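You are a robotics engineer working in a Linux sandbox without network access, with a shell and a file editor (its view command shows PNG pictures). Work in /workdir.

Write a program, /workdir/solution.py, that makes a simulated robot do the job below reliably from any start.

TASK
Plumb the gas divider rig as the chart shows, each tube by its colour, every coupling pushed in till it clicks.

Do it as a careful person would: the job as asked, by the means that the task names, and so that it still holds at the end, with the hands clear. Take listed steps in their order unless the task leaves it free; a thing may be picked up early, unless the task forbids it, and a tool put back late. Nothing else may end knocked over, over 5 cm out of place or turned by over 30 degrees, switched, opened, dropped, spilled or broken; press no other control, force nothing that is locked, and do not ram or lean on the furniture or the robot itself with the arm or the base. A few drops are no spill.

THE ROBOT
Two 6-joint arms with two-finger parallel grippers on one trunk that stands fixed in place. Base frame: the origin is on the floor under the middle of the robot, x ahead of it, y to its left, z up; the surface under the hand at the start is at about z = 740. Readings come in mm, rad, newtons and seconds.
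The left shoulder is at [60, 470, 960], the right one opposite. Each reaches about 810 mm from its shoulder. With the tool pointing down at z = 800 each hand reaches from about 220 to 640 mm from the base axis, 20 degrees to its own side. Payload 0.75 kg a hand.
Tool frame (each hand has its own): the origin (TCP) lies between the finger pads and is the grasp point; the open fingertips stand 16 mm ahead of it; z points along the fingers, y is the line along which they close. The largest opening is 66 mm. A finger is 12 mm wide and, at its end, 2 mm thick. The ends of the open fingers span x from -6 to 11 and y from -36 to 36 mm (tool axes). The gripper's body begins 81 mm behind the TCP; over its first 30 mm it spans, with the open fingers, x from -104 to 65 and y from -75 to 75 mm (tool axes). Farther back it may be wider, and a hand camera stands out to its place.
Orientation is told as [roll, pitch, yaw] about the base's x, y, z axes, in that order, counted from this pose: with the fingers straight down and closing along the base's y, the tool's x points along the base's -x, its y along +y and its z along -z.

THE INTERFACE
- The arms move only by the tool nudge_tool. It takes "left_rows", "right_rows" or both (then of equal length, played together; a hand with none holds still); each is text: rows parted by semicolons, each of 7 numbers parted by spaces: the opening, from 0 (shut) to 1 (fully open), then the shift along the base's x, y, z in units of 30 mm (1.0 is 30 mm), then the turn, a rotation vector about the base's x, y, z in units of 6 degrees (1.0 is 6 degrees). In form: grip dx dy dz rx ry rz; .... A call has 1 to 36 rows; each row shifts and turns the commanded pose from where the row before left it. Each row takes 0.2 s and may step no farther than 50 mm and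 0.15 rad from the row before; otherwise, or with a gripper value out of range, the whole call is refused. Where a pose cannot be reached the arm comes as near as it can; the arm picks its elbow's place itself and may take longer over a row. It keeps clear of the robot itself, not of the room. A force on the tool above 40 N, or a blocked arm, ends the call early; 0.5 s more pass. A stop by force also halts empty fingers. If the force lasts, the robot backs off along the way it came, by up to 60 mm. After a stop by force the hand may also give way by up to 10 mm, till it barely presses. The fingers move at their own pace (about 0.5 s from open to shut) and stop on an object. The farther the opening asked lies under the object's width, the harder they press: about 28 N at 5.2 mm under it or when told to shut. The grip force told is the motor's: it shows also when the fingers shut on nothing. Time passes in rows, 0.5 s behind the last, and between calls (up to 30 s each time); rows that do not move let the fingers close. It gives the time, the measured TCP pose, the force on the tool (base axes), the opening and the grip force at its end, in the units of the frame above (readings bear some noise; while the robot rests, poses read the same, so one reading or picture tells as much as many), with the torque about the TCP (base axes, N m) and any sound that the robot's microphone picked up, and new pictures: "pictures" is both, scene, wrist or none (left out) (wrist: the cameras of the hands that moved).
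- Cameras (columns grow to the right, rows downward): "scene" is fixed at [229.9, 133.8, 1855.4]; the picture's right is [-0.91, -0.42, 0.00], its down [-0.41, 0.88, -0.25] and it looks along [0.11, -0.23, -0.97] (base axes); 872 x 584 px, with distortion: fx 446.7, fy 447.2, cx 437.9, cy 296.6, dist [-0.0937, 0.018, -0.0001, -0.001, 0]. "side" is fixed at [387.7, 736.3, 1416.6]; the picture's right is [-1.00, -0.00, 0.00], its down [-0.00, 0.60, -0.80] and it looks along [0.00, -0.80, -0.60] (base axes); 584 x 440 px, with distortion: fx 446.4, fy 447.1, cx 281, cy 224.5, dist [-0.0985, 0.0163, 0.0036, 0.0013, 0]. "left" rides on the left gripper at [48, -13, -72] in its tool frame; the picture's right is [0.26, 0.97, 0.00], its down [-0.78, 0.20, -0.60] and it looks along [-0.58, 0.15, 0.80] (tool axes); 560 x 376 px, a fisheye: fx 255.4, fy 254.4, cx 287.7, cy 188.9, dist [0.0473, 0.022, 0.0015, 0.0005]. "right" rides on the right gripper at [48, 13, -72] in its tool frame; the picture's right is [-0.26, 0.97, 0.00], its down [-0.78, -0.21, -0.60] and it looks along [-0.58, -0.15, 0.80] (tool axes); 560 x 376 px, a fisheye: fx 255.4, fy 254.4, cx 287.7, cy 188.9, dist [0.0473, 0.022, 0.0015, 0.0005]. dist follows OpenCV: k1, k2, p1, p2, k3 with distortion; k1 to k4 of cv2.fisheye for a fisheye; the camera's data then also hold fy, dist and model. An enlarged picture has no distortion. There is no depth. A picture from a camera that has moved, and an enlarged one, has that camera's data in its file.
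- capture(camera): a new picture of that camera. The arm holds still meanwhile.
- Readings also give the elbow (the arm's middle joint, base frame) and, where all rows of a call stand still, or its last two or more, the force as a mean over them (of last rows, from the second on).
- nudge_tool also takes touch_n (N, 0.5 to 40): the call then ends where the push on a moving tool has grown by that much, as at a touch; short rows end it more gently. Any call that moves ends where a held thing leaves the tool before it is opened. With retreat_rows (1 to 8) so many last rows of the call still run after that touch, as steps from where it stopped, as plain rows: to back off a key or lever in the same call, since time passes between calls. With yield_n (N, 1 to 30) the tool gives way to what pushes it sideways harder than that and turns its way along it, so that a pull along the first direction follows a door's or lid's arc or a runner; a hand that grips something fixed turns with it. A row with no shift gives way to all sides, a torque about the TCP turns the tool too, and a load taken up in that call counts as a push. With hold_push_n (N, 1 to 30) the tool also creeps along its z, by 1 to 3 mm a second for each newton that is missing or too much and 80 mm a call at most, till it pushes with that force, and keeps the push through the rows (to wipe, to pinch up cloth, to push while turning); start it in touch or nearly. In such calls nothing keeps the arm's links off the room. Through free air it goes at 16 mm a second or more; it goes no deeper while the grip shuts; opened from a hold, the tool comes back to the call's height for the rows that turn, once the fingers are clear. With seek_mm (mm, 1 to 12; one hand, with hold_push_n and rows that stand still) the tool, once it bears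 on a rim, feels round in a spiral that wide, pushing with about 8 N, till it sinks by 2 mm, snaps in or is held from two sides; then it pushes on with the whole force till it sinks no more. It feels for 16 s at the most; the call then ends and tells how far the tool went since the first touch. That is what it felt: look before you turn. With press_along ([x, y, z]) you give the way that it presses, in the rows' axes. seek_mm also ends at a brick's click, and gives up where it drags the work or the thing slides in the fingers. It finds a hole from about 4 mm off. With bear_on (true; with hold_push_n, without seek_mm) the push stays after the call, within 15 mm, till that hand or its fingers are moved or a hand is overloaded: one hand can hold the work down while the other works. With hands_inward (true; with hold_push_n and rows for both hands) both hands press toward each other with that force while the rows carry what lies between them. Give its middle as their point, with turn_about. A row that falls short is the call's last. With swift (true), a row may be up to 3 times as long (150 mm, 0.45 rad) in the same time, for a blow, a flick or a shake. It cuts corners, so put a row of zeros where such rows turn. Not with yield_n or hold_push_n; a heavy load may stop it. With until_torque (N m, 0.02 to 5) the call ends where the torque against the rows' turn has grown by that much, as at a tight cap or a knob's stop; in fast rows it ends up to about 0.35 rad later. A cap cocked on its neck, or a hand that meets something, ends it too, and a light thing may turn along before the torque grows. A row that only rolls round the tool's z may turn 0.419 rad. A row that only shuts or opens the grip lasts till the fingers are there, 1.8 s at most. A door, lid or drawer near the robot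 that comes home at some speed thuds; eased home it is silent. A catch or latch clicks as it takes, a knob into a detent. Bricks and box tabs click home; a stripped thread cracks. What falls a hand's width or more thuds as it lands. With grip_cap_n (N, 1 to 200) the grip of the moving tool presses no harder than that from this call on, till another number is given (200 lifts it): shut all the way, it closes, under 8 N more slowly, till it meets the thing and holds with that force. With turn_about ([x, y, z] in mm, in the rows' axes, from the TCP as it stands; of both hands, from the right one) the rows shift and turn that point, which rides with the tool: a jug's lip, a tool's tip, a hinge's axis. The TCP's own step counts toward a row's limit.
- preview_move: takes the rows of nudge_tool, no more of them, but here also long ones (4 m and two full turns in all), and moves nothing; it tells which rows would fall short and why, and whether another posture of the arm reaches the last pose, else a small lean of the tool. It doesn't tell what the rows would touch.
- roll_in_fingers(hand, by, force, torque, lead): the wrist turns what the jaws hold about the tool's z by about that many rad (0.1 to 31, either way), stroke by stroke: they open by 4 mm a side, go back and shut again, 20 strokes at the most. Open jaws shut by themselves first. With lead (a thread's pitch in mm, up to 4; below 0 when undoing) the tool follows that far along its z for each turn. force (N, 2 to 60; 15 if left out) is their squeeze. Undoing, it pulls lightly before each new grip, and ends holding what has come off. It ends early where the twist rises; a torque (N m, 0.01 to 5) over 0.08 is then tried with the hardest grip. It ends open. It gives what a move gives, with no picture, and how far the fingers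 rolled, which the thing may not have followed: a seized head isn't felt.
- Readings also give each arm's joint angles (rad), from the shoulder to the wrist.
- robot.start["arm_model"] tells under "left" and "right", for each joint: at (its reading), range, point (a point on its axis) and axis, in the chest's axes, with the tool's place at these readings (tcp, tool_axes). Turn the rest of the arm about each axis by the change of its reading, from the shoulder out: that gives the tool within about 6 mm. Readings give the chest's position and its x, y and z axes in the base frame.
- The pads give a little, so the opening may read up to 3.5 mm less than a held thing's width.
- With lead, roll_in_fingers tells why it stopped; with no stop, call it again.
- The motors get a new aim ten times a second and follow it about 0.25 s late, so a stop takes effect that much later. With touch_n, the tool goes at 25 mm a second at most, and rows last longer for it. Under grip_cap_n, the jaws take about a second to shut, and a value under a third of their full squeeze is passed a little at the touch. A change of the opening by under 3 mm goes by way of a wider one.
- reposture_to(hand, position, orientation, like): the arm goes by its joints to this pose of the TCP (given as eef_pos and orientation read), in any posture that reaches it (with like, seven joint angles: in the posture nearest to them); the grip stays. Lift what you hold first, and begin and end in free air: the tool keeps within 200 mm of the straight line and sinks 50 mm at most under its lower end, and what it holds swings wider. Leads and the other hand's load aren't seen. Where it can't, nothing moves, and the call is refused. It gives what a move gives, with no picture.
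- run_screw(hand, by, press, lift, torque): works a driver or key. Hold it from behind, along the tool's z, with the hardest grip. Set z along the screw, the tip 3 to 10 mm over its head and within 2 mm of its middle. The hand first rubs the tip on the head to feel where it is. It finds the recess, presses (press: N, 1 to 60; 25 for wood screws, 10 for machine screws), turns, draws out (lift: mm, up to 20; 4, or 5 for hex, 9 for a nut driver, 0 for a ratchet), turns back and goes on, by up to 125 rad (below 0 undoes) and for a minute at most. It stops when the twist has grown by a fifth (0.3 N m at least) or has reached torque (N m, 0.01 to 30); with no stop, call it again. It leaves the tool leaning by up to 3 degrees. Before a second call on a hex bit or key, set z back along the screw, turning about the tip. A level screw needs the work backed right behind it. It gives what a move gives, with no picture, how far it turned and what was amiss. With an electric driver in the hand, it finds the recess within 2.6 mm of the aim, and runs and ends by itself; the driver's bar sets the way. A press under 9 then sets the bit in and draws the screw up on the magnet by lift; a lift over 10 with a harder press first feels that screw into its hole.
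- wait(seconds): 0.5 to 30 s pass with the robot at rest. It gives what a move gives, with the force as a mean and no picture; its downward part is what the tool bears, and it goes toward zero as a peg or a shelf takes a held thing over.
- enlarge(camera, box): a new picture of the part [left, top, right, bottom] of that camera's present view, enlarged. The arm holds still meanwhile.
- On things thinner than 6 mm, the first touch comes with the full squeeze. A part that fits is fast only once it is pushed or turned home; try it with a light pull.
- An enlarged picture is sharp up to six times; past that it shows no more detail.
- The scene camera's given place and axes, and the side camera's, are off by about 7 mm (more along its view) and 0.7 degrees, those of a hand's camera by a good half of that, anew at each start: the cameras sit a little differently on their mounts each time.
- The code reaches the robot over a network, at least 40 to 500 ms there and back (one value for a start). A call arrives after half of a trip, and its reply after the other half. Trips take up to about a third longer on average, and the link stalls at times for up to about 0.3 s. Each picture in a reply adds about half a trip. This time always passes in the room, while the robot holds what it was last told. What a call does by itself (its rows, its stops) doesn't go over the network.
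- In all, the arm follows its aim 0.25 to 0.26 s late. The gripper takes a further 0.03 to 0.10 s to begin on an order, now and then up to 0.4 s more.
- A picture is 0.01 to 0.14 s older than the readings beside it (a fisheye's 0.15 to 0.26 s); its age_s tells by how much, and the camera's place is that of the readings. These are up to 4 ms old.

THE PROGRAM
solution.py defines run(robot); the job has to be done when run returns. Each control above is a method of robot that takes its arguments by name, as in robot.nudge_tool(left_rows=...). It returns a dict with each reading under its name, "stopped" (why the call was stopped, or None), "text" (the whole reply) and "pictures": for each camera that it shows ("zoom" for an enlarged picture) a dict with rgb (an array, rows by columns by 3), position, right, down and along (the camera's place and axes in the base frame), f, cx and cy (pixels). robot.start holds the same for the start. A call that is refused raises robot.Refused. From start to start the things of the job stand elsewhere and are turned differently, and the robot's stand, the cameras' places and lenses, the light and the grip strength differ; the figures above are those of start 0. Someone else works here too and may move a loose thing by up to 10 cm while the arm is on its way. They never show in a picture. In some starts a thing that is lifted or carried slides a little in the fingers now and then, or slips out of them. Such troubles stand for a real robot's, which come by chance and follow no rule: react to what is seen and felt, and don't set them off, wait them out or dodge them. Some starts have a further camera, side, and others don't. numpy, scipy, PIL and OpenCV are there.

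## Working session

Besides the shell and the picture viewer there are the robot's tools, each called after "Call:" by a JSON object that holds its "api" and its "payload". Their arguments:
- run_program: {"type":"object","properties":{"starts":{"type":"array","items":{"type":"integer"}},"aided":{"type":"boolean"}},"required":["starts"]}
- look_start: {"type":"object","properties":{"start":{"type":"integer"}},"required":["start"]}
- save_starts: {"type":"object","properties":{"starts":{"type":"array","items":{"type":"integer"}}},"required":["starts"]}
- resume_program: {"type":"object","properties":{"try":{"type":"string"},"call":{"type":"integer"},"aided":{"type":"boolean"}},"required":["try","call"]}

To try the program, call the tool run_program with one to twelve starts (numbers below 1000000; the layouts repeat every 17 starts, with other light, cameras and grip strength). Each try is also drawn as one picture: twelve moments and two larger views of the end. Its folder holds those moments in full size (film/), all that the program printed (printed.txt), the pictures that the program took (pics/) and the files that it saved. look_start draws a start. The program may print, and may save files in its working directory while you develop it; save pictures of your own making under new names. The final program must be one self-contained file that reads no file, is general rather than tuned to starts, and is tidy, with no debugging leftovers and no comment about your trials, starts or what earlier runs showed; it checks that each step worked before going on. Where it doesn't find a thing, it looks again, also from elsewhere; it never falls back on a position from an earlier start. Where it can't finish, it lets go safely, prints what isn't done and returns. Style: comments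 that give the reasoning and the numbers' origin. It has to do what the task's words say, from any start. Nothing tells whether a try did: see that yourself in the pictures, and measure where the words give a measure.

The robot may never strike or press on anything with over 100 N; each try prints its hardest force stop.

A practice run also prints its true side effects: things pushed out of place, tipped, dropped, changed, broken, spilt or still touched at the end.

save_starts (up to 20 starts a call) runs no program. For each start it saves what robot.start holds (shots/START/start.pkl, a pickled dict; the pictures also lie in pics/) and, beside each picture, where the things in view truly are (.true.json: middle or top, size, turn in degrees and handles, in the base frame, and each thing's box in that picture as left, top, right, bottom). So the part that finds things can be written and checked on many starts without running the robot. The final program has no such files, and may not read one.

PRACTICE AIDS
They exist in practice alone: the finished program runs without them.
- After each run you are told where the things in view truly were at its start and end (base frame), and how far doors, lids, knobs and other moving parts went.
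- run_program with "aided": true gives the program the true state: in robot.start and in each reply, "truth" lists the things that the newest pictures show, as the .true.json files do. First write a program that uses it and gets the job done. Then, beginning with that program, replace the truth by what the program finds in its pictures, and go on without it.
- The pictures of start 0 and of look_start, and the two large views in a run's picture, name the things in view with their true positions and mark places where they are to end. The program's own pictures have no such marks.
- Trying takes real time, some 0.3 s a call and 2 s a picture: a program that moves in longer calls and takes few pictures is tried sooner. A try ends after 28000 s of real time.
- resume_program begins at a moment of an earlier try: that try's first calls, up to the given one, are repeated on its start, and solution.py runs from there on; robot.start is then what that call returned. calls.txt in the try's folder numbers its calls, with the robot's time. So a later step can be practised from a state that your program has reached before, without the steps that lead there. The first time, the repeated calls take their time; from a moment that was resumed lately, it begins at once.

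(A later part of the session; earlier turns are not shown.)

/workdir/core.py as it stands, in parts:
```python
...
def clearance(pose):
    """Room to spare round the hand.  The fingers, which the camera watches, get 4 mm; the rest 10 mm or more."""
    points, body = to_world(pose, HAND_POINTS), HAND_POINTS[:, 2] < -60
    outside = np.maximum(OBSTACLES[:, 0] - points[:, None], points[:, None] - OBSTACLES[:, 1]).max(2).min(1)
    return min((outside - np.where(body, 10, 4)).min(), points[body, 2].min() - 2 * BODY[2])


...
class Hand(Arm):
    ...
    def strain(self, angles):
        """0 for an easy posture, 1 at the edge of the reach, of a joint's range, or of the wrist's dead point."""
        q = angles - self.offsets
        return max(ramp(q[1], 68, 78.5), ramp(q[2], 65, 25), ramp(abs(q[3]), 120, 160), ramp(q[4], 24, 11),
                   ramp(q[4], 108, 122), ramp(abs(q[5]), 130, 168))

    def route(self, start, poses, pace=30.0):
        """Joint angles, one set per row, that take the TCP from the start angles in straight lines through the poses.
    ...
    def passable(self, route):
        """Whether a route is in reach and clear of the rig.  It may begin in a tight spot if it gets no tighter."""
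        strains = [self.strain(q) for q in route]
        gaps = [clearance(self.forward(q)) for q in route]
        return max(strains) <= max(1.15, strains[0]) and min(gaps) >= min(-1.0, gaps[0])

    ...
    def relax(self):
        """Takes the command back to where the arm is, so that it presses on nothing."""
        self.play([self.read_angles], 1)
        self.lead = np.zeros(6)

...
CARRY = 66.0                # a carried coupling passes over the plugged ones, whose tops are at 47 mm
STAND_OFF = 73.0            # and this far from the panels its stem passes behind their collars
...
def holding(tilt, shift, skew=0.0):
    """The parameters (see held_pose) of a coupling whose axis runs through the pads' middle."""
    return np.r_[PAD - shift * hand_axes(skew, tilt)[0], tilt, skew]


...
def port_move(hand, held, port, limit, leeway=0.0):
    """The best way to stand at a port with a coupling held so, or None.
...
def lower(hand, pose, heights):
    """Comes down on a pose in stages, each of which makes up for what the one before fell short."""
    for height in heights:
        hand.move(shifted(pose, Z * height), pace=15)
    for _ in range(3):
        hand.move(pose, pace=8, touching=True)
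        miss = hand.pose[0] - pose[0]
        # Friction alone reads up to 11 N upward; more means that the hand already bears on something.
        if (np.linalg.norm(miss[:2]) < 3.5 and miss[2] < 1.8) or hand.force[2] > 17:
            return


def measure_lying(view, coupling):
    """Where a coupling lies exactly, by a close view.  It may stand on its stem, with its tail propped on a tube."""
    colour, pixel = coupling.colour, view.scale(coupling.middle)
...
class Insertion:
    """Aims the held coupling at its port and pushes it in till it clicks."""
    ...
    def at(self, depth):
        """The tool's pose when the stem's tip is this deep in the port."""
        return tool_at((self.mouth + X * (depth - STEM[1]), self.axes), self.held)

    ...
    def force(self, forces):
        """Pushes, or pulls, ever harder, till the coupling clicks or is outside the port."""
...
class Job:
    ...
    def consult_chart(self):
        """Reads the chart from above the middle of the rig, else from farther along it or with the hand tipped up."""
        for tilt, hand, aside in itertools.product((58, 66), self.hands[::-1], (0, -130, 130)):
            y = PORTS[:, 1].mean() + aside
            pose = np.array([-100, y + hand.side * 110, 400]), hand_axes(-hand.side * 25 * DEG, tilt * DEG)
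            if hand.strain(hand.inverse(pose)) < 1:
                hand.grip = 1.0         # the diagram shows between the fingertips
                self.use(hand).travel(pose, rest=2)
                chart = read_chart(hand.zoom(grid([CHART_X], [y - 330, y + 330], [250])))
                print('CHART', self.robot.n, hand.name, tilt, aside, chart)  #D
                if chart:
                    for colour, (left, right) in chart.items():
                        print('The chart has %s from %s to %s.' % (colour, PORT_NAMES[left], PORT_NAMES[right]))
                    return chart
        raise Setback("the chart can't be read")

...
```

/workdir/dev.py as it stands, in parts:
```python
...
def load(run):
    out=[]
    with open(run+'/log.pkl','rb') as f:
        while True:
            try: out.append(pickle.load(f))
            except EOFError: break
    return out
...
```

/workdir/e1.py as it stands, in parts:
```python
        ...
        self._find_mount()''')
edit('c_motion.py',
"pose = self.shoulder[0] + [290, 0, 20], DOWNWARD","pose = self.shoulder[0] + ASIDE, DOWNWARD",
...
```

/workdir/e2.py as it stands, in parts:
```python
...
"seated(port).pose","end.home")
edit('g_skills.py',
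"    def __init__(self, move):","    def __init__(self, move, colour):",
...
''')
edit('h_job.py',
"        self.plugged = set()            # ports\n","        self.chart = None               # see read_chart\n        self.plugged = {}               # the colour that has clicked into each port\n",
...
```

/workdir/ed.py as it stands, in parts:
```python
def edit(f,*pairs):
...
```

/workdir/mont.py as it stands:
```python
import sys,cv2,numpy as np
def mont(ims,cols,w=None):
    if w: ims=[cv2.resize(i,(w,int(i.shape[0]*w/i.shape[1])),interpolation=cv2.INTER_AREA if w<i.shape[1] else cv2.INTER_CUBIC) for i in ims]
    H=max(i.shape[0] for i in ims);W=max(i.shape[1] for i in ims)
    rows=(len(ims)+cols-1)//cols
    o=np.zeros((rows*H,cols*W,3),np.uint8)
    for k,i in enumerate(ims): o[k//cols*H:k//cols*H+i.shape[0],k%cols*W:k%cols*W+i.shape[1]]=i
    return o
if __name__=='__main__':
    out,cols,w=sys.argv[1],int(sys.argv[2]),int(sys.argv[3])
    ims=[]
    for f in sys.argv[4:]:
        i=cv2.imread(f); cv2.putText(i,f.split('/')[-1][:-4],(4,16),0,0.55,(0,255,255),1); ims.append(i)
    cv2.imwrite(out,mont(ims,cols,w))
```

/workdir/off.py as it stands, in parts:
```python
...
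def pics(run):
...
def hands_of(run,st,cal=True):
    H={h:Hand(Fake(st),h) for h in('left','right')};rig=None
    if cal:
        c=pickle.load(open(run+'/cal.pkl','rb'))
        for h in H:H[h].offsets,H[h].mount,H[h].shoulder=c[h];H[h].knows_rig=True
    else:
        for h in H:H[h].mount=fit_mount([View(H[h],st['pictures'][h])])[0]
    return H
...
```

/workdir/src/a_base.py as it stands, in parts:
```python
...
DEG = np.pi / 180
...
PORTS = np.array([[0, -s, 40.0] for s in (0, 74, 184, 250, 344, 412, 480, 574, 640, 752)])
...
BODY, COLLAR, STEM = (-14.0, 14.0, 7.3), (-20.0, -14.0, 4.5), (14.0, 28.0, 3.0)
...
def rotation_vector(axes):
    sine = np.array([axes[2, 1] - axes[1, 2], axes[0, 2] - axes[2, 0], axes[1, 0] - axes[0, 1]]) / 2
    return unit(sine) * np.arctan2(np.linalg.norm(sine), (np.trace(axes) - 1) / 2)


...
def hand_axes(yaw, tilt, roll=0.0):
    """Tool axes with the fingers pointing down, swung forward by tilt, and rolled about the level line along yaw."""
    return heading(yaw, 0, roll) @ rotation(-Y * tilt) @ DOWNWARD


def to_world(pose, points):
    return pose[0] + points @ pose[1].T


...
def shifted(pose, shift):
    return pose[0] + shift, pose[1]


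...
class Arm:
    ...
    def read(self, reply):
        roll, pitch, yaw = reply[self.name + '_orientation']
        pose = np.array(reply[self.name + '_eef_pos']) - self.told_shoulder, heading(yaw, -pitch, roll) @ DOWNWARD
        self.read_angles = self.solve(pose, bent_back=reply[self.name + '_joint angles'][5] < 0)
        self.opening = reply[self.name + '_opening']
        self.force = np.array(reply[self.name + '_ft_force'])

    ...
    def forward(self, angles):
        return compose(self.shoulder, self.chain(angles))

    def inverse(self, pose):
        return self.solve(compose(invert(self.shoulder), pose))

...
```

```bash
cd /workdir && python3 - <<'E'
from dev import load
for run,k in (('runs/024_start68',150),('runs/024_start72',44)):
    for n,name,kw,r in load(run):
        if k-1<=n<=k+2:
            print(run,n,kw,r.get('stopped'),r['left_ft_force'],r['left_opening'],r['left_eef_pos'],r['left_grasp_force'])
E
cat runs/024_start68/printed.txt | tail -5; cat src/e_bench.py | sed -n 1,270p
```

```text
runs/024_start68 149 {'left_rows': '0.45455 -0.32387 0.23560 -0.15482 0.13559 0.19680 0.03587;0.45455 0.00000 0.00000 0.00000 0.00000 0.00000 0.00000'} None [6.2, -0.1, 8.1] 29.8 [387.5, 300.5, 758.4] 0.1
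runs/024_start68 150 {'left_rows': '0.00000 0.00000 0.00000 0.00000 0.00000 0.00000 0.00000'} stopped in row 1 (left hand): the force on the tool passed its limit at 40 N (the readings are from after the stop); the commanded pose is now the measured one [-4.2, 2.6, -3.8] 13.9 [386.6, 300.7, 758.6] 6.5
runs/024_start68 151 {'left_rows': '0.00000 0.00000 0.00000 0.00000 0.00000 0.00000 0.00000'} None [2.9, -1.4, 1.4] 12.7 [388.1, 301.6, 759.3] 30.3
runs/024_start68 152 {'left_rows': '0.00000 0.00000 0.00000 0.00000 0.00000 0.00000 0.00000'} None [3.1, -0.8, 1.8] 12.7 [388.0, 301.6, 759.3] 31.3
runs/024_start72 43 {'left_rows': '0.45455 0.00171 0.00170 -0.00000 -0.00924 -0.00179 0.04626;0.45455 0.00000 0.00000 0.00000 0.00000 0.00000 0.00000'} None [-6.7, 7.0, 10.8] 30.8 [407.5, 118.5, 759.1] 3.0
runs/024_start72 44 {'left_rows': '0.00000 0.00000 0.00000 0.00000 0.00000 0.00000 0.00000'} stopped in row 1 (left hand): the force on the tool passed its limit at 40 N (the readings are from after the stop); the commanded pose is now the measured one [3.2, -2.4, 0.0] 19.9 [407.6, 119.3, 759.3] 0.0
runs/024_start72 45 {'left_rows': '0.00000 0.00000 0.00000 0.00000 0.00000 0.00000 0.00000'} None [-2.6, 2.3, -0.3] 12.6 [407.5, 119.3, 759.3] 32.9
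runs/024_start72 46 {'left_rows': '0.00000 0.00000 0.00000 0.00000 0.00000 0.00000 0.00000'} None [1.2, -1.7, -0.5] 12.6 [407.6, 119.4, 759.3] 32.9
10 plugged; setbacks 0

# ---------------------------------------------------------------------------------------------------------------
# The map of the bench

# See best_match: a free coupling scores over 400, one under two tubes 170 or more, a tangle of tubes under 280.
CLEAR_MATCH, LEAST_MATCH = 300, 140


class Coupling:
    """x: see lying_pose; port: the one that it sits in or is meant for; faint: whether little of it shows."""

    def __init__(self, colour, x, port=None, faint=False):
        self.colour, self.x, self.port, self.faint = colour, x, port, faint
        self.pose = lying_pose(x)
        self.middle = self.pose[0]

    def spine(self):
        """Points along its axis, each with the radius there."""
        return np.array([[*to_world(self.pose, X * s), radius] for low, high, radius in (COLLAR, BODY, STEM)
                         for s in np.arange(low + 2, high, 3)])

    @property
    def home(self):
        """Its pose in its port."""
        return lying_pose(seat(self.port))

    def short_of(self, port):
        """How far it is from being home in a port."""
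        return np.linalg.norm(PORTS[port] - to_world(self.pose, X * BODY[1]))


def seat(port):
    """The parameters (see lying_pose) of a coupling that is home in this port."""
    return np.r_[PORTS[port] - X * BODY[1], 0, 0]


def silhouettes(view, couplings):
    """True on the pixels that show these couplings, with 2.5 mm round them for blur and error."""
    image = np.zeros(view.seen.shape, np.uint8)
    for spine in (coupling.spine() for coupling in couplings):
        middles, radii = view.project(spine[:, :3]), (spine[:, 3] + 2.5) * view.scale(spine[:, :3])
        for column, row, radius in np.c_[middles, radii].round().astype(int).tolist():
            cv2.circle(image, (column, row), radius, 1, -1)
    return image > 0


def in_front(points):
    """Whether points lie over the strip of bench before the rig."""
    return (points[..., 0] < -3) & (points[..., 0] > -380) & (abs(points[..., 1] - PORTS[:, 1].mean()) < 650)


def tube_mask(view, colour):
    return (view.verdict(colour) > 0).astype(np.uint8)


def near_views(views, point, count=3, least=0.3):
    """The views that show the surroundings of a point most fully and from nearest."""
    around = point + grid([-24, 0, 24], [-12, 0, 12], [0])
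    worth = [sample(view.seen, view.project(around), 0).mean() ** 2 * view.scale(point) for view in views]
    return [views[i] for i in np.argsort(worth)[::-1][:count] if worth[i] > least]


def thick_spots(views, colour):
    """Places at which all views show this colour much thicker than a tube, the surest first.

    Each comes as two points on one line of sight: that on the bench, and that on which the views agree best.
    """
    depths = [cv2.distanceTransform(cv2.morphologyEx(tube_mask(view, colour), cv2.MORPH_CLOSE, np.ones((3, 3))),
                                    cv2.DIST_L2, 5) for view in views]
    heights = np.arange(LYING, 52, 2.0)
    spots = []
    for view, depth in zip(views, depths):
        pixels = np.argwhere(depth > 2)[:, ::-1]
        core = np.zeros(depth.shape, np.uint8)
        core[depth > 2] = depth[depth > 2] > 4.3 * view.scale(view.at_height(pixels, LYING)) + 0.5
        for pixel in cv2.connectedComponentsWithStats(core)[3][1:]:
            points = view.at_height(pixel, heights[:, None])
            thickness, weight = np.zeros(len(points)), np.full(len(points), 0.3)
            for other, other_depth in zip(views, depths):
                at, scale = other.project(points), other.scale(points)
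                counts = abs(sample(other.verdict(colour), at, 0)) * scale ** 2
                thickness += counts * np.minimum(sample(other_depth, at, 0) / scale, BODY[2])
                weight += counts
            sureness = np.where(in_front(points), thickness / weight - 0.01 * heights, 0)
            if sureness.max() > 3:
                spots.append((sureness.max(), points[[0, sureness.argmax()]]))
    return [points for _, points in sorted(spots, key=lambda spot: -spot[0])]


def match_spot(views, colour, spot):
    """The coupling that best explains a thick spot, as (parameters, agreement)."""
    lying = spot[2] < LYING + 5
    steps = [2.5, 2.5, 0, 7 * DEG, 0] if lying else [2.5, 2.5, 2.5, 7 * DEG, 9 * DEG]
    around = np.array([0, -6, 6])       # a half hidden coupling has its spot off its middle
    trials = grid(spot[0] + around, spot[1] + around, spot[2:], np.arange(-180, 180, 20) * DEG,
                  [0] if lying else np.array([0, -30, 30]) * DEG)
    x = best_match(views[:2], colour, lying_pose, trials, 2.5)[0]
    # Only collar, tube and stem tell the ends apart, so both ways round get their full fit.  Where these hardly
    # show, the stem points at the rig: the tubes' loops lie toward the robot.
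    reverse = best_match(views[:2], colour, lying_pose, trials[np.cos(trials[:, 3] - x[3]) < -0.9], 2.5)[0]
    return max((refine_match(views, colour, lying_pose, y, steps) for y in (x, reverse)),
               key=lambda match: match[1] + 25 * np.cos(match[0][3]))


def seems_empty(views, port, colour):
    """Whether the views show this port without a coupling of this colour home in it."""
    home = seat(port)
    near = near_views(views, home[:3], 2, 0.8)
    if not near:
        return False
    x, score = refine_match(near, colour, lying_pose, home, [3, 1.5, 0, 0, 0])
    print('      seat', colour, port, (x - home)[:2].round(1), round(score), len(near))  #D
    return score < CLEAR_MATCH or home[0] - x[0] > 5


def find_couplings(views, colour, known):
    """The couplings of a colour that the views show besides the known ones; there are two in all."""
    ends = [coupling for coupling in known if coupling.colour == colour]
    if len(ends) == 2:
        return []
    views = [view.without(silhouettes(view, known)) for view in views]
    found, tried = [], [end.middle for end in ends]
    for on_bench, spot in thick_spots(views, colour):
        near = near_views(views, spot)
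        if near and len(tried) < 6 and all(np.linalg.norm(spot - other) > 13 for other in tried):
            tried.append(spot)
            match = match_spot(near, colour, on_bench)
            if spot[2] > LYING + 5:
                # A single view hardly tells the height, so a raised coupling has to fit clearly better.
                raised = match_spot(near, colour, spot)
                match = raised if raised[1] > 1.2 * match[1] or not in_front(match[0]) else match
            found.append(match)
            print('      spot', colour, spot.round(1), found[-1][0][:3].round(1), (found[-1][0][3:] / DEG).round(), round(found[-1][1]), len(near))  #D
    best = list(ends)
    for x, score in sorted(found, key=lambda match: -match[1]):
        # Two couplings don't overlap, even where one lies right behind the other.
        gaps = [np.linalg.norm(other.spine()[:, :3] - x[:3], axis=1).min() for other in best]
        if score > LEAST_MATCH and in_front(x) and min(gaps, default=np.inf) > 10:
            best.append(Coupling(colour, x, faint=score < CLEAR_MATCH))
    return best[len(ends):2]


def trace_tube(views, colour, couplings):
    """Points along a tube: those on one view's lines of sight to it that no other view shows to be empty."""
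    verdicts, lines = [], []
    for view in views:
        own = tube_mask(view, colour)
        depth = cv2.GaussianBlur(cv2.distanceTransform(own, cv2.DIST_L2, 5), (0, 0), 0.8)
        # A patch that doesn't reach beyond the couplings is a speck on one of them, or its brass stem.
        count, patches = cv2.connectedComponents(own)
        true = np.bincount(patches[(own > 0) & ~silhouettes(view, couplings)], minlength=count)[patches] >= 6
        true &= ~silhouettes(view, [coupling for coupling in couplings if coupling.colour == colour])
        pixels = np.argwhere(true & (depth > cv2.dilate(depth, np.ones((3, 3))) - 0.25))[::2, ::-1]
        verdicts.append(cv2.dilate(view.verdict(colour).astype(np.float32), np.ones((3, 3))))
        lines.append(view.at_height(pixels, np.arange(TUBE_RADIUS, 60, 2.0)[:, None, None]))
    points = np.concatenate(lines, 1)
    points = points[:, in_front(points).any(0)]
    # Views that show a point with less than 0.6 pixels to the mm lose a tube in their blur and have no vote.
    votes = np.array([sample(verdict, view.project(points), 0) * (view.scale(points) > 0.6)
                      for view, verdict in zip(views, verdicts)])
    support = np.where(in_front(points) & (votes.min(0) > -0.5), (votes > 0.5).sum(0), 0)
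    # Of the heights along one line of sight that most views agree with, take the mean; the bench, if it is among them.
    best = (support == support.max(0)) & (support >= 2)
    best[0] |= (support[0] == 1) & ~best.any(0)
    best[1:] &= ~best[0]
    keep = best.any(0)
    return (points * best[..., None]).sum(0)[keep] / best.sum(0)[keep, None]


class BenchMap:
    """The couplings and tubes that some views of the bench show.  plugged gives the colour in each port in use."""

    def __init__(self, views, chart, plugged):
        self.views = views  #D
        self.chart, self.plugged = chart, plugged
        self.couplings = [Coupling(colour, seat(port), port) for port, colour in plugged.items()]
        self.loose = []
        # Yellow comes last, when the others' brass stems are known.
        for colour, ports in sorted(chart.items(), key=lambda tube: tube[0] == 'yellow'):
            ends = find_couplings(views, colour, self.couplings)
            # An end that sticks in one of its ports stays there.  Else the least sum of squared ways along the row
            # takes the left end to the left port, so that the tube doesn't cross itself.
            pairings = (list(zip(ends, free)) for free in itertools.permutations(set(ports) - set(plugged)))
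            for end, port in min(pairings, key=lambda pairs: sum(
                    (end.middle[1] - PORTS[port, 1]) ** 2 - 1e6 * (end.short_of(port) < HOME) for end, port in pairs)):
                end.port = port
            self.loose += ends
            self.couplings += ends
        self.tubes = {colour: trace_tube(views, colour, self.couplings) for colour in chart}

    def of(self, colour):
        return [coupling for coupling in self.couplings if coupling.colour == colour]

    def span(self, colour):
        return np.ptp(PORTS[self.chart[colour], 1])

    def partner(self, coupling):
        return next((other for other in self.of(coupling.colour) if other is not coupling), None)

    def foreign(self, coupling):
        """Points along all that is neither this coupling nor its tube."""
        return np.vstack([points for colour, points in self.tubes.items() if colour != coupling.colour]
                         + [other.spine()[:, :3] for other in self.couplings if other is not coupling])

    def others(self, coupling):
        """What else lies about, as two arrays of x, y, z and radius: the tubes, and the other couplings."""
        own = self.tubes[coupling.colour]
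        local = to_local(coupling.pose, own)
        # Right beside a coupling, its own colour is its own blur.
        tubes = [own[(abs(local[:, 1]) > 12) | (abs(local[:, 0]) > 40)]]
        tubes += [points for colour, points in self.tubes.items() if colour != coupling.colour]
        spines = [other.spine() for other in self.couplings if other is not coupling]
        return np.insert(np.vstack(tubes), 3, TUBE_RADIUS, axis=1), np.vstack(spines + [np.zeros((0, 4))])


def side_room(coupling, shift, things):
    """The free width to the left and right of a coupling's axis where the fingers, which lean back, come down."""
    local = to_local((coupling.middle, heading(coupling.x[3])), things[:, :3])
    beside = (local[:, 0] > shift - 11 - 0.8 * local[:, 2].clip(0)) & (local[:, 0] < shift + 10)
    # The second nearest point counts, as a single one may be a stray.
    return np.array([np.sort(np.r_[(abs(local[:, 1]) - things[:, 3])[beside & (side * local[:, 1] > 0)], 50, 50])[1]
                     for side in (1, -1)])


def tube_curve(one, other):
    """Roughly how a tube lies between couplings at two poses: the cubic of its length that leaves both straight."""
    t = np.linspace(0, 1, 50)[:, None]
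    weights = np.hstack([(1 - t) ** 3, 3 * t * (1 - t) ** 2, 3 * t * t * (1 - t), t ** 3])
    for handle in range(20, 340, 10):
        ends = np.outer([COLLAR[0], COLLAR[0] - handle], X)
        curve = weights @ np.vstack([to_world(one, ends), to_world(other, ends[::-1])])
        if np.linalg.norm(np.diff(curve, axis=0), axis=1).sum() > TUBE_LENGTH:
            break
    return curve


def possible_knots(bench):
    """Tubes that belong side by side and lie so close that they may be hooked: then one would drag the other along.

    Each pair comes as the right end of the tube that belongs on the left, the left end of the other, and points
    round the stretch where they may cross.
    """
    for one, other in itertools.permutations(bench.loose, 2):
        facing = (one.port, other.port) == (bench.chart[one.colour][1], bench.chart[other.colour][0])
        if facing and one.port < other.port and bench.partner(one) and bench.partner(other):
            curves = [tube_curve(end.pose, bench.partner(end).pose) for end in (one, other)]
            close = np.vstack([a[cKDTree(b).query(a)[0] < 75] for a, b in (curves, curves[::-1])])
            if len(close):
                yield one, other, close


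def crossings(view, upper, lower):
    """Where one colour's tube lies over another's: there the lower one shows in two pieces, parted by the upper."""
    scale = view.scale(view.at_height(view.lens.size / 2, 0))
    pieces = [contour[:, 0] for contour in cv2.findContours(tube_mask(view, lower), cv2.RETR_EXTERNAL,
                                                            cv2.CHAIN_APPROX_NONE)[0]
              if cv2.contourArea(contour) > 20 * scale ** 2]
    places = []
    for one, other in itertools.combinations(pieces, 2):
        gaps, nearest = cKDTree(one).query(other)
        bridge = np.linspace(other[gaps.argmin()], one[nearest[gaps.argmin()]], 21)
        if gaps.min() < 30 * scale and sample(tube_mask(view, upper), bridge).mean() > 0.35:
            places.append(view.at_height(bridge[10], TUBE_RADIUS))
    return places
```

```bash
cd /workdir && cat t17.py; sed -n 1,60p off.py; cat dev.py
```

```text
# re-plan at the logged steps of a run, from the newest station views before each step
from off import *
import time,re,io,contextlib
def steps(run):
    out=[];plugged=set()
    for l in open(run+'/dbg.txt'):
        if l.startswith('STEP'): out.append((int(l.split()[1]),set(plugged),l.strip()))
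        m=re.match(r'The .* clicked into (.*)\.',l)
        if m: plugged.add(PORT_NAMES.index(m.group(1)))
    return out
def station_views(H,P,upto):
    hs=list(H.values());V={}
    for stn in Job.STATIONS:
        h=hs[0] if stn[1]>hs[0].shoulder[0][1]-hs[0].told_shoulder[1] else hs[1];pose=h.overlook(stn[:2],stn[2])
        if not pose: print('no station',stn);continue
        for p in P[::-1]:
            if 0<p[0]<=upto and p[1]==h.name and not p[3].endswith('zoom.png'):
                h.read(p[2])
                if np.linalg.norm(h.pose[0]-pose[0])<20: V[stn]=mkview(H,p);break
    return list(V.values())
if __name__=='__main__':
    run=sys.argv[1];st,lg,P=pics(run);H=hands_of(run,st);hs=list(H.values());ims=[]
    for n,plugged,line in steps(run):
        if len(sys.argv)>2 and str(n) not in sys.argv[2:]:continue
        buf=io.StringIO()
        with contextlib.redirect_stdout(buf):
            V=station_views(H,P,n);t=time.time();b=BenchMap(V,CHART,pl(plugged));t1=time.time();c,m=plan(hs,b,[],Counter())
        if len(sys.argv)>2:print(buf.getvalue())
        print(re.sub(' +',' ',line)[:70],'|| now',len(V),len(b.couplings),[e.colour for e in b.loose if e.faint],c.colour,c.port,type(m).__name__,m.hand.name,m.goal[0].round(),'%.1f %.1f'%(t1-t,time.time()-t1))
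        ims.append(drawmap(b,1.))
    cv2.imwrite('v/a.png',mont(ims,2,760))
# offline helpers: rebuild Views of a logged run
import core, glob, json, pickle, cv2, numpy as np, sys
from core import *
from dev import load
from mont import mont
np.set_printoptions(suppress=True,linewidth=200,precision=2)
def loadpic(f):
    d=json.load(open(f[:-4]+'.json')); d['rgb']=cv2.imread(f)[:,:,::-1].copy(); return d
def pics(run):
    lg=load(run);P=[(f,json.load(open(f[:-4]+'.json'))) for f in sorted(glob.glob(run+'/pics/*.png'),key=lambda f:int(f.split('/')[-1].split('_')[0]))];out=[];last=lg[0][3]
    for n,name,kw,r in lg:
        if 'left_eef_pos' in r:last=r
        for c,p in r['pictures'].items():
            for i,(f,j) in enumerate(P):
                if f.endswith(c+'.png') and np.allclose(j['position'],p['position'],atol=.01) and abs(j['f']-p['f'])<.01:
                    out.append((n,kw.get('camera',c),last,f));P.pop(i);break
    st=dict(lg[0][3]);st['pictures']={c:loadpic(f) for n,c,_,f in out if n==0}
    return st,lg,out
def mkview(arms,p):
    n,c,r,f=p;arms[c].read(r);v=View(arms[c],loadpic(f));v.n=n;v.file=f;return v
def show(v): return np.clip(v.rgb[:,:,::-1]*110/v.level,0,255).astype(np.uint8).copy()
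def dots(im,px,col=(255,0,255),r=1):
    for p in px: cv2.circle(im,tuple(int(round(a)) for a in np.clip(p,-1e4,1e4)),r,col,-1)
class Fake:
    def __init__(s,st): s.start=st
def hands_of(run,st,cal=True):
    H={h:Hand(Fake(st),h) for h in('left','right')};rig=None
    if cal:
        c=pickle.load(open(run+'/cal.pkl','rb'))
        for h in H:H[h].offsets,H[h].mount,H[h].shoulder=c[h];H[h].knows_rig=True
    else:
        for h in H:H[h].mount=fit_mount([View(H[h],st['pictures'][h])])[0]
    return H
def truths(lg,upto=1e9):
    T={}
    for l in lg:
        if l[0]>upto:break
        for t in l[3].get('truth',[]):
            if 'coupling' in t['name']:
                a=np.radians(t['yaw']+90);T[(t['name'].split()[0],tuple(t['centre']))]=(np.array(t['centre'])-7*np.array([np.cos(a),np.sin(a),0]),a)
    return T

BGR={'red':(0,0,255),'yellow':(0,200,230),'green':(0,170,0),'blue':(255,80,0),'purple':(200,0,160)}
def drawmap(b,k=1.5):
    im=np.full((int(340*k),int(1100*k),3),255,np.uint8);px=lambda p:np.c_[(170-p[:,1])*k,(10-p[:,0])*k]
    dots(im,px(PORTS),(0,0,0),5)
    for c,t in b.tubes.items():
        for p,z in zip(px(t),t[:,2]):dots(im,[p],BGR[c],1 if z<8 else 2 if z<20 else 3)
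    for c in b.couplings:
        sp=c.spine()
        for p,r in zip(px(sp),sp[:,3]):cv2.circle(im,tuple(p.round().astype(int)),int(r*k),BGR[c.colour],1)
    return im
CHART={'red': [0, 4], 'yellow': [1, 2], 'green': [6, 7], 'blue': [3, 5], 'purple': [8, 9]}
def pl(ports): return {p:c for c in CHART for p in CHART[c] if p in ports}
import numpy as np, pickle
from scipy.spatial.transform import Rotation as Rot
R0=np.diag([-1.,1,-1])
class Log:
    """wraps robot, logs every reply (without rgb)"""
    def __init__(s,robot):
        s._r=robot; s.start=robot.start; s.Refused=robot.Refused; s.n=0
        s._f=open('log.pkl','wb'); s._put('start',{},robot.start)
    def _put(s,name,kw,r):
        q=dict(r); q['pictures']={c:{k:v for k,v in p.items() if k!='rgb'} for c,p in r.get('pictures',{}).items()}
        pickle.dump((s.n,name,kw,q),s._f); s._f.flush()
    def __getattr__(s,name):
        f=getattr(s._r,name)
        def g(**kw):
            s.n+=1
            r=f(**kw); s._put(name,kw,r); return r
        return g
def load(run):
    out=[]
    with open(run+'/log.pkl','rb') as f:
        while True:
            try: out.append(pickle.load(f))
            except EOFError: break
    return out
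def pose(r,h):
    return np.array(r[h+'_eef_pos']), Rot.from_euler('xyz',r[h+'_orientation']).as_matrix()@R0
def toolR(yaw,tilt,roll=0):
    return Rot.from_euler('z',yaw,degrees=True).as_matrix()@Rot.from_euler('x',roll,degrees=True).as_matrix()@Rot.from_euler('y',-tilt,degrees=True).as_matrix()@R0
class Arm:
    def __init__(s,robot,h):
        s.r=robot;s.h=h;s.p,s.R=pose(robot.start,h);s.g=1.
    def go(s,p,R=None,g=None,still=1,step=35,**kw):
        p=np.array(p,float); R=s.R if R is None else R
        if g is not None:s.g=g
        d=p-s.p; w=Rot.from_matrix(R@s.R.T).as_rotvec()
        n=int(max(1,np.ceil(np.linalg.norm(d)/step),np.ceil(np.linalg.norm(w)/.12)))
        row=lambda d,w:' '.join('%.5f'%x for x in [s.g,*(d/30),*(np.degrees(w)/6)])
        rows=[row(d/n,w/n)]*n+[row(d*0,w*0)]*still
        r=s.r.nudge_tool(**{s.h+'_rows':';'.join(rows)},**kw)
        s.p,s.R=p,R
        mp,mR=pose(r,s.h)
        print(s.r.n,s.h,'cmd',p.round(1),'err',(mp-p).round(1),np.degrees(Rot.from_matrix(mR@R.T).as_rotvec()).round(2),'F',r[s.h+'_ft_force'],'op',r[s.h+'_opening'],r['stopped'],'t',r['time'])
        s.last=r
        return r
J6=[0,1,3,4,5,6]
def rotm(w):
    a=np.linalg.norm(w)
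    if a<1e-12: return np.eye(3)
    k=np.asarray(w)/a;K=np.array([[0,-k[2],k[1]],[k[2],0,-k[0]],[-k[1],k[0],0]])
    return np.eye(3)+np.sin(a)*K+(1-np.cos(a))*K@K
def rotv(R): return Rot.from_matrix(R).as_rotvec()
class Kin:
    def __init__(s,start,h):
        m=start['arm_model'][h]; c=np.array(start['chest position']);A=np.array(start['chest axes']).T
        s.at=np.array(m['at'])[J6]; s.pt=np.array(m['point'])[J6]@A.T+c; s.ax=np.array(m['axis'])[J6]@A.T
        s.ax/=np.linalg.norm(s.ax,axis=1)[:,None]
        s.tcp=A@np.array(m['tcp'])+c; s.R=Rot.from_matrix(A@np.array(m['tool_axes']).T).as_matrix(); s.rng=np.array(m['range'])[J6]
    def fk(s,q,jac=False):
        R=np.eye(3);t=np.zeros(3);P=[];W=[]
        for i in range(6):
            P.append(R@s.pt[i]+t);W.append(R@s.ax[i])
            Q=rotm(s.ax[i]*(q[i]-s.at[i])); t=t+R@(s.pt[i]-Q@s.pt[i]); R=R@Q
        p=R@s.tcp+t
        if jac:
            W=np.array(W);return p,R@s.R,np.vstack([np.cross(W,p-np.array(P)).T,W.T])
        return p,R@s.R
    def ik(s,p,R,q):
        q=np.array(q,float)
        for i in range(30):
            a,B,J=s.fk(q,True); e=np.r_[p-a,rotv(R@B.T)]
            d=np.linalg.solve(J,e); q+=d*min(1,.3/max(1e-9,abs(d).max()))
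            if abs(d).max()<1e-7:break
        return q
BAND=np.array([3,15,8,2,5,2])*1e-3
class Arm2:
    def __init__(s,robot,h,off,start=None):
        s.r=robot;s.h=h;s.K=Kin(start or robot.start,h);s.off=np.radians(off);s.g=1.;s.slack=np.zeros(6);s.read(robot.start)
    def read(s,r):
        s.last=r;s.rp,s.rR=pose(r,s.h);s.q=s.K.ik(s.rp,s.rR,np.array(r[s.h+'_joint angles'])[J6]);s.p,s.R=s.K.fk(s.q+s.off)
    def row(s,d,w): return ' '.join('%.5f'%x for x in [s.g,*(np.array(d)/30),*(np.degrees(w)/6)])
    def raw(s,rows,**kw):
        r=s.r.nudge_tool(**{s.h+'_rows':';'.join(rows)},**kw);s.read(r)
        extra=[k+': '+str(v) for k,v in r.items() if not k.startswith(('left','right','chest')) and k not in('stopped','text','time','pictures','truth')]
        print(s.r.n,s.h,'at',s.p.round(1),'F',r[s.h+'_ft_force'],'op',r[s.h+'_opening'],r[s.h+'_grasp_force'],r['stopped'],'t',r['time'],extra,flush=True)
        return r
    def go(s,p,R,g=None,still=1,step=30,n=1,tol=.5,**kw):
        if g is not None:s.g=g
        for i in range(n):
            qt=s.K.ik(np.array(p,float),R,s.q+s.off)-s.off;dq=qt-s.q
            want=np.where(abs(dq)>6e-4,BAND*np.sign(dq),s.slack);dc=dq+.8*(want-s.slack)
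            a,B=s.K.fk(s.q+dc);d=a-s.rp;w=rotv(B@s.rR.T)
            m=int(max(1,np.ceil(np.linalg.norm(d)/step),np.ceil(np.linalg.norm(w)/.12)));q0=s.q
            r=s.raw([s.row(d/m,w/m)]*m+[s.row(d*0,w*0)]*still,**kw)
            mv=s.q-q0;s.slack=np.where(abs(mv)>3e-3,BAND*np.sign(mv),np.clip(s.slack+dc-mv,-BAND,BAND))
            print('     err',(s.p-p).round(1),np.degrees(rotv(s.R@R.T)).round(1))
            if np.linalg.norm(s.p-p)<tol or r['stopped']:break
        return r
def zoomat(robot,P,cam,X,w):
    d=np.array(X)-P['position'];u=P['cx']+P['f']*(d@P['right'])/(d@P['along']);v=P['cy']+P['f']*(d@P['down'])/(d@P['along']);w=P['f']*w/(d@P['along'])
    return robot.enlarge(camera=cam,box=[int(u-w),int(v-w),int(u+w),int(v+w)])
```

```bash
cd /workdir && cat > t28.py <<'E'
from off import *
run='runs/024_start70';st,lg,P=pics(run);H=hands_of(run,st);h=H['right']
h.read([r for n,_,_,r in lg if n==303][0])
held=holding(20*DEG,-2);m=port_move(h,held,9,0.55);ins=Insertion(m,'purple')
print(m.cost,rotation_vector(m.goal[1])/DEG)
pose=shifted(ins.at(STEM[1]-STAND_OFF),Z*(CARRY-40))
middle=to_world(h.pose,held[:3])
back, up = X * min(0, -STAND_OFF - middle[0]), Z * max(5, to_world(pose, held[:3])[2] - middle[2])
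via = [shifted(h.pose, 0.7 * back + 0.3 * up * (middle[2] < 20)), shifted(h.pose, back + up)]
for lift in (None, [-50, 0, 30], [-90, 0, 100]):
    det=[] if lift is None else [shifted(via[-1], lift), shifted(pose, lift)]
    r=h.route(h.angles,[*via,*det,pose])
    for q in [h.angles]+r: print((q/DEG).round(),round(h.strain(q),2),round(clearance(h.forward(q)),1),h.forward(q)[0].round())
    print()
E
python3 t28.py
```

```text
0.0 [0. 0. 0.]
[ 18.  40. 103. -22.  25.  55.] 0.0 -5.7 [ -93. -649.   18.]
[ 18.  38. 103. -20.  27.  53.] 0.0 -5.7 [ -93. -649.   36.]
[ 18.  35. 103. -18.  31.  51.] 0.0 8.9 [ -93. -649.   57.]
[ 18.  32. 102. -17.  34.  49.] 0.0 23.6 [ -93. -649.   78.]
[ 16.  31. 103. -15.  33.  43.] 0.0 22.3 [ -91. -661.   78.]
[ 14.  31. 103. -13.  31.  38.] 0.0 22.4 [ -89. -672.   78.]
[ 12.  31. 104. -11.  30.  32.] 0.0 22.5 [ -87. -683.   78.]
[ 10.  30. 105.  -9.  29.  27.] 0.0 22.7 [ -85. -695.   78.]
[  8.  30. 105.  -7.  28.  21.] 0.0 23.5 [ -83. -706.   78.]
[  6.  30. 105.  -5.  27.  16.] 0.0 24.0 [ -81. -718.   78.]
[  4.  30. 106.  -3.  26.  10.] 0.0 28.2 [ -79. -729.   78.]
[  2.  30. 106.  -1.  25.   5.] 0.0 36.7 [ -77. -741.   78.]
[ -0.  30. 106.   1.  23.  -1.] 0.06 46.0 [ -75. -752.   78.]

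[ 18.  40. 103. -22.  25.  55.] 0.0 -5.7 [ -93. -649.   18.]
[ 18.  38. 103. -20.  27.  53.] 0.0 -5.7 [ -93. -649.   36.]
[ 18.  35. 103. -18.  31.  51.] 0.0 8.9 [ -93. -649.   57.]
[ 18.  32. 102. -17.  34.  49.] 0.0 23.6 [ -93. -649.   78.]
[ 20.  26. 107. -17.  35.  50.] 0.0 41.5 [-118. -649.   93.]
[ 21.  21. 112. -17.  35.  51.] 0.0 59.0 [-143. -649.  108.]
[ 19.  20. 112. -15.  34.  46.] 0.0 57.1 [-141. -659.  108.]
[ 17.  20. 113. -13.  33.  41.] 0.0 56.7 [-139. -670.  108.]
[ 14.  20. 114. -12.  32.  36.] 0.0 56.9 [-137. -680.  108.]
[ 12.  19. 114. -10.  31.  30.] 0.0 57.0 [-136. -690.  108.]
[ 10.  19. 115.  -8.  30.  25.] 0.0 57.4 [-134. -701.  108.]
[  8.  19. 115.  -6.  29.  20.] 0.0 57.7 [-132. -711.  108.]
[  6.  19. 115.  -5.  28.  15.] 0.0 58.4 [-131. -721.  108.]
[  4.  19. 116.  -3.  27.  10.] 0.0 59.4 [-129. -731.  108.]
[  2.  19. 116.  -1.  26.   4.] 0.0 60.2 [-127. -742.  108.]
[ -0.  19. 116.   1.  25.  -1.] 0.0 61.0 [-125. -752.  108.]
[ -0.  24. 111.   1.  24.  -1.] 0.01 46.0 [-100. -752.   93.]
[ -0.  30. 106.   1.  23.  -1.] 0.06 46.0 [ -75. -752.   78.]

[ 18.  40. 103. -22.  25.  55.] 0.0 -5.7 [ -93. -649.   18.]
[ 18.  38. 103. -20.  27.  53.] 0.0 -5.7 [ -93. -649.   36.]
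[ 18.  35. 103. -18.  31.  51.] 0.0 8.9 [ -93. -649.   57.]
[ 18.  32. 102. -17.  34.  49.] 0.0 23.6 [ -93. -649.   78.]
[ 19.  27. 105. -16.  37.  49.] 0.0 41.7 [-111. -649.   98.]
[ 20.  22. 107. -16.  39.  49.] 0.0 61.4 [-129. -649.  118.]
[ 21.  17. 110. -15.  42.  49.] 0.0 81.4 [-147. -649.  138.]
[ 22.  12. 112. -14.  45.  49.] 0.0 84.7 [-165. -649.  158.]
[ 24.   6. 114. -14.  48.  50.] 0.0 99.2 [-183. -649.  178.]
[ 21.   6. 115. -12.  47.  44.] 0.0 101.7 [-181. -661.  178.]
[ 18.   5. 116. -11.  46.  38.] 0.0 101.9 [-179. -672.  178.]
[ 16.   4. 116.  -9.  45.  33.] 0.0 103.6 [-177. -683.  178.]
[ 13.   4. 117.  -8.  44.  27.] 0.0 103.0 [-175. -695.  178.]
[ 10.   4. 117.  -6.  42.  22.] 0.0 102.3 [-173. -706.  178.]
[  7.   3. 118.  -4.  41.  16.] 0.0 101.5 [-171. -718.  178.]
[  5.   3. 118.  -3.  40.  11.] 0.0 100.5 [-169. -729.  178.]
[  2.   3. 119.  -1.  39.   5.] 0.0 99.6 [-167. -741.  178.]
[ -0.   3. 119.   1.  38.  -1.] 0.0 98.6 [-165. -752.  178.]
[ -0.   9. 117.   1.  35.  -1.] 0.0 90.7 [-147. -752.  158.]
[ -0.  14. 115.   1.  32.  -1.] 0.0 84.6 [-129. -752.  138.]
[ -0.  20. 112.   1.  29.  -1.] 0.0 64.7 [-111. -752.  118.]
[ -0.  25. 109.   1.  26.  -1.] 0.0 46.0 [ -93. -752.   98.]
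[ -0.  30. 106.   1.  23.  -1.] 0.06 46.0 [ -75. -752.   78.]
```

```bash
cd /workdir && cp -r src src_v4 && cat > t29.py <<'E'
from off import *
for run in sorted(glob.glob('runs/024*')):
    st,lg,P=pics(run);H=hands_of(run,st);h=H['right'];y=PORTS[:,1].mean();o=[]
    for tilt in (58,62,66,70):
        pose=np.array([-100, y + h.side * 110, 400]), hand_axes(-h.side * 25 * DEG, tilt * DEG)
        o.append(round(h.strain(h.inverse(pose)),2))
    print(run,h.shoulder[0].round(),o,(h.inverse(pose)/DEG).round(),round(clearance(pose)))
E
python3 t29.py; cat t27.py
```

```text
runs/024_start68 [-501. -802.  217.] [0.0, 0.0, 0.0, np.float64(0.17)] [ 46.   7.  93. -62.  23.  67.] 189
runs/024_start69 [-500. -751.  220.] [0.0, 0.0, np.float64(0.32), np.float64(0.62)] [ 40.   1. 100. -56.  17.  60.] 189
runs/024_start70 [-504. -751.  219.] [0.0, 0.0, np.float64(0.28), np.float64(0.6)] [ 39.   1.  99. -54.  16.  58.] 189
runs/024_start71 [-500. -705.  217.] [0.0, np.float64(0.19), np.float64(0.64), np.float64(1.07)] [ 32.  -5. 105. -36.  12.  38.] 189
runs/024_start72 [-453. -851.  222.] [0.0, 0.0, 0.0, 0.0] [ 58.   9.  92. -69.  33.  78.] 189
runs/024_start73 [-503. -800.  221.] [0.0, 0.0, 0.0, np.float64(0.15)] [ 46.   7.  93. -62.  22.  68.] 189
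runs/024_start74 [-504. -754.  221.] [0.0, 0.0, np.float64(0.25), np.float64(0.56)] [ 40.   2.  99. -56.  17.  60.] 189
runs/024_start75 [-508. -754.  221.] [0.0, 0.0, np.float64(0.18), np.float64(0.49)] [ 39.   3.  99. -56.  16.  59.] 189
runs/024_start79 [-502. -757.  220.] [0.0, 0.0, np.float64(0.28), np.float64(0.58)] [ 40.   2.  99. -57.  17.  61.] 189
runs/024_start80 [-453. -803.  223.] [0.0, 0.0, 0.0, 0.0] [ 53.   2. 100. -69.  28.  77.] 189
runs/024_start82 [-498. -750.  223.] [0.0, 0.0, np.float64(0.33), np.float64(0.63)] [ 39.   1. 101. -57.  16.  61.] 189
runs/024_start83 [-453. -804.  223.] [0.0, 0.0, 0.0, 0.0] [ 53.   2. 100. -69.  28.  77.] 189
from t17 import *
run=sys.argv[1];ns=[int(l.split()[1]) for l in open(run+'/dbg.txt') if l.startswith('CHART')]
st,lg,P=pics(run);H=hands_of(run,st);ims=[]
for p in P:
    if p[0] in ns:
        v=mkview(H,p);print(run,read_chart(v),[(c[0],int(l[:,1].max())) for c in HUES for l in drawn_lines(v,c)]);im=show(v);ims.append(im.copy()[::-1,::-1])
        for c in HUES: im[(v.mask(HUES[c],.7)*v.seen)>0]=BGR[c]
        ims.append(im[::-1,::-1])
cv2.imwrite('v/a.png',mont(ims[::2]+ims[1::2],len(ims)//2,500))
```

```bash
cd /workdir && cat ed.py && python3 - <<'E'
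from ed import edit
edit('h_job.py','itertools.product((58, 66),','itertools.product((63, 57, 70),',
 'else from farther along it or with the hand tipped up.','else from farther along it or at another tilt.')
edit('c_motion.py','return max(strains) <= max(1.15, strains[0]) and min(gaps) >= min(-1.0, gaps[0])',
 'return max(strains) <= max(1.1, strains[0]) + 0.05 and min(gaps) >= min(0, gaps[0]) - 1')
edit('g_skills.py','''        # Friction alone reads up to 11 N upward; more means that the hand already bears on something.
        if (np.linalg.norm(miss[:2]) < 3.5 and miss[2] < 1.8) or hand.force[2] > 17:
            return
''','''        # Friction alone reads up to 11 N upward; more means that the hand already bears on something.
        if hand.force[2] > 17:
            break
        if np.linalg.norm(miss[:2]) < 3.5 and miss[2] < 1.8:
            return
    hand.relax()        # fingertips that are pressed on the bench jam as they shut
''')
E
sed -n 75,135p src/b_vision.py; grep -v '#D$' core.py | awk 'length>120{print NR": "$0}'
```

```text
def edit(f,*pairs):
    p='/workdir/src/'+f;s=open(p).read()
    for a,b in zip(pairs[::2],pairs[1::2]):
        if isinstance(a,tuple):
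            i=s.index(a[0]);j=s.index(a[1],i) if a[1] else len(s);s=s[:i]+b+s[j:]
        else:
            assert s.count(a)==1,(f,a,s.count(a));s=s.replace(a,b)
    open(p,'w').write(s)
        local = to_local(self.pose, points)
        return self.lens.focal[0] / (local[..., 2] if self.lens.fisheye is None else np.linalg.norm(local, axis=-1))

    def mask(self, hue, strength=1.0):
        """1 where the picture has this hue.  The tubes' hues lie 45 degrees or more apart; the bench is grey."""
        if (hue, strength) not in self.masks:
            h, s, v = cv2.split(self.hsv)
            self.masks[hue, strength] = ((abs((h - hue + 180) % 360 - 180) < 22) & (s > 0.3 * strength)
                                         & (s * v > 0.13 * strength * self.level)).astype(np.uint8)
        return self.masks[hue, strength]

    def foreign(self, colour, margin=1):
        """True on the other colours and within so many pixels of them, where blur mixes the hues."""
        others = sum(self.mask(hue) for name, hue in HUES.items() if name != colour)
        return cv2.dilate(others, np.ones((2 * margin + 1,) * 2)) > 0

    def verdict(self, colour):
        """1 on a tube of this colour, -1 where there is none, and 0 where it is faint, hidden or may be the rig."""
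        if colour not in self.masks:
            own = (self.mask(HUES[colour]) > 0) & ~self._on_rig(colour)
            bare = (self.seen > 0) & (self.mask(HUES[colour], 0.55) == 0) & ~self.foreign(colour)
            self.masks[colour] = own.astype(np.int8) - bare
        return self.masks[colour]

    def _on_rig(self, colour):
        """Where this colour may be the rig's: yellow on the brass ports, any colour behind the grey front panels."""
        on_rig = self.mask(HUES[colour]) > 0
        points = self.at_depth(np.argwhere(on_rig)[:, ::-1], 0)[:, None, 1:]
        on_panel = ((points > CASES[:5, 0, 1:] + 6) & (points < CASES[:5, 1, 1:] - 6)).all(2).any(1)
        on_port = np.linalg.norm(points - PORTS[:, 1:], axis=2).min(1) < RING_RADIUS + 3
        on_rig[on_rig] = (points[:, 0, 1] > -3) & (~on_panel | (on_port & (colour == 'yellow')))
        return on_rig

    def tint(self, hue):
        """How much of this hue each pixel has.  It is linear in the light, so blur doesn't shift its edges."""
        h, s, v = cv2.split(self.hsv)
        return s * v * np.clip(2.2 - abs((h - hue + 180) % 360 - 180) / 18, 0, 1) / self.level

    def without(self, hidden):
        """A copy of this view in which these pixels tell nothing."""
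        view = copy.copy(self)
        view.hsv, view.seen, view.masks = self.hsv * ~hidden[..., None], self.seen * ~hidden, {}
        return view

    def strip(self, low, high):
        """True on the pixels that may show a tube, lying or plugged in, within this range of y."""
        pixels = np.indices(self.seen.shape)[::-1].transpose(1, 2, 0)
        ys = self.at_height(pixels, np.array([0, PORTS[0, 2]])[:, None, None, None])[..., 1]
        return (ys.max(0) > low) & (ys.min(0) < high)

    def beyond_fingers(self, sides=(1, -1)):
        """1 where the picture shows the room, 0 on these fingers and outside the fisheye's circle."""
        seen = np.ones(self.rgb.shape[:2], np.uint8)
        if self.lens.fisheye is not None:
            seen = cv2.circle(seen * 0, tuple(int(c) for c in self.lens.centre), int(1.18 * self.lens.focal[0]), 1, -1)
        for corners in finger_points(self.opening, 5, sides):
            pixels = self.lens.pixels(to_local(self.arm.mount, corners))
            cv2.fillConvexPoly(seen, cv2.convexHull(pixels.clip(-5e3, 5e3).astype(np.int32)), 0)
        return cv2.erode(seen, np.ones((5, 5), np.uint8))


356:         steps = np.nan_to_num(sum(sample(image, probes + k * along - across) - sample(image, probes + k * along + across)
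467:         darker = sample(view.rgb[..., 0], np.array([middle]))[0] / np.median(sample(view.rgb[..., 0], middle + 0.7 * rim))
529:     x, found = fit_outline(outline, red, start, np.array([1.0, 3.0, 3.0]), pixel * np.array([0.7, 0.5, 0.4]), 0.04, middle)
```

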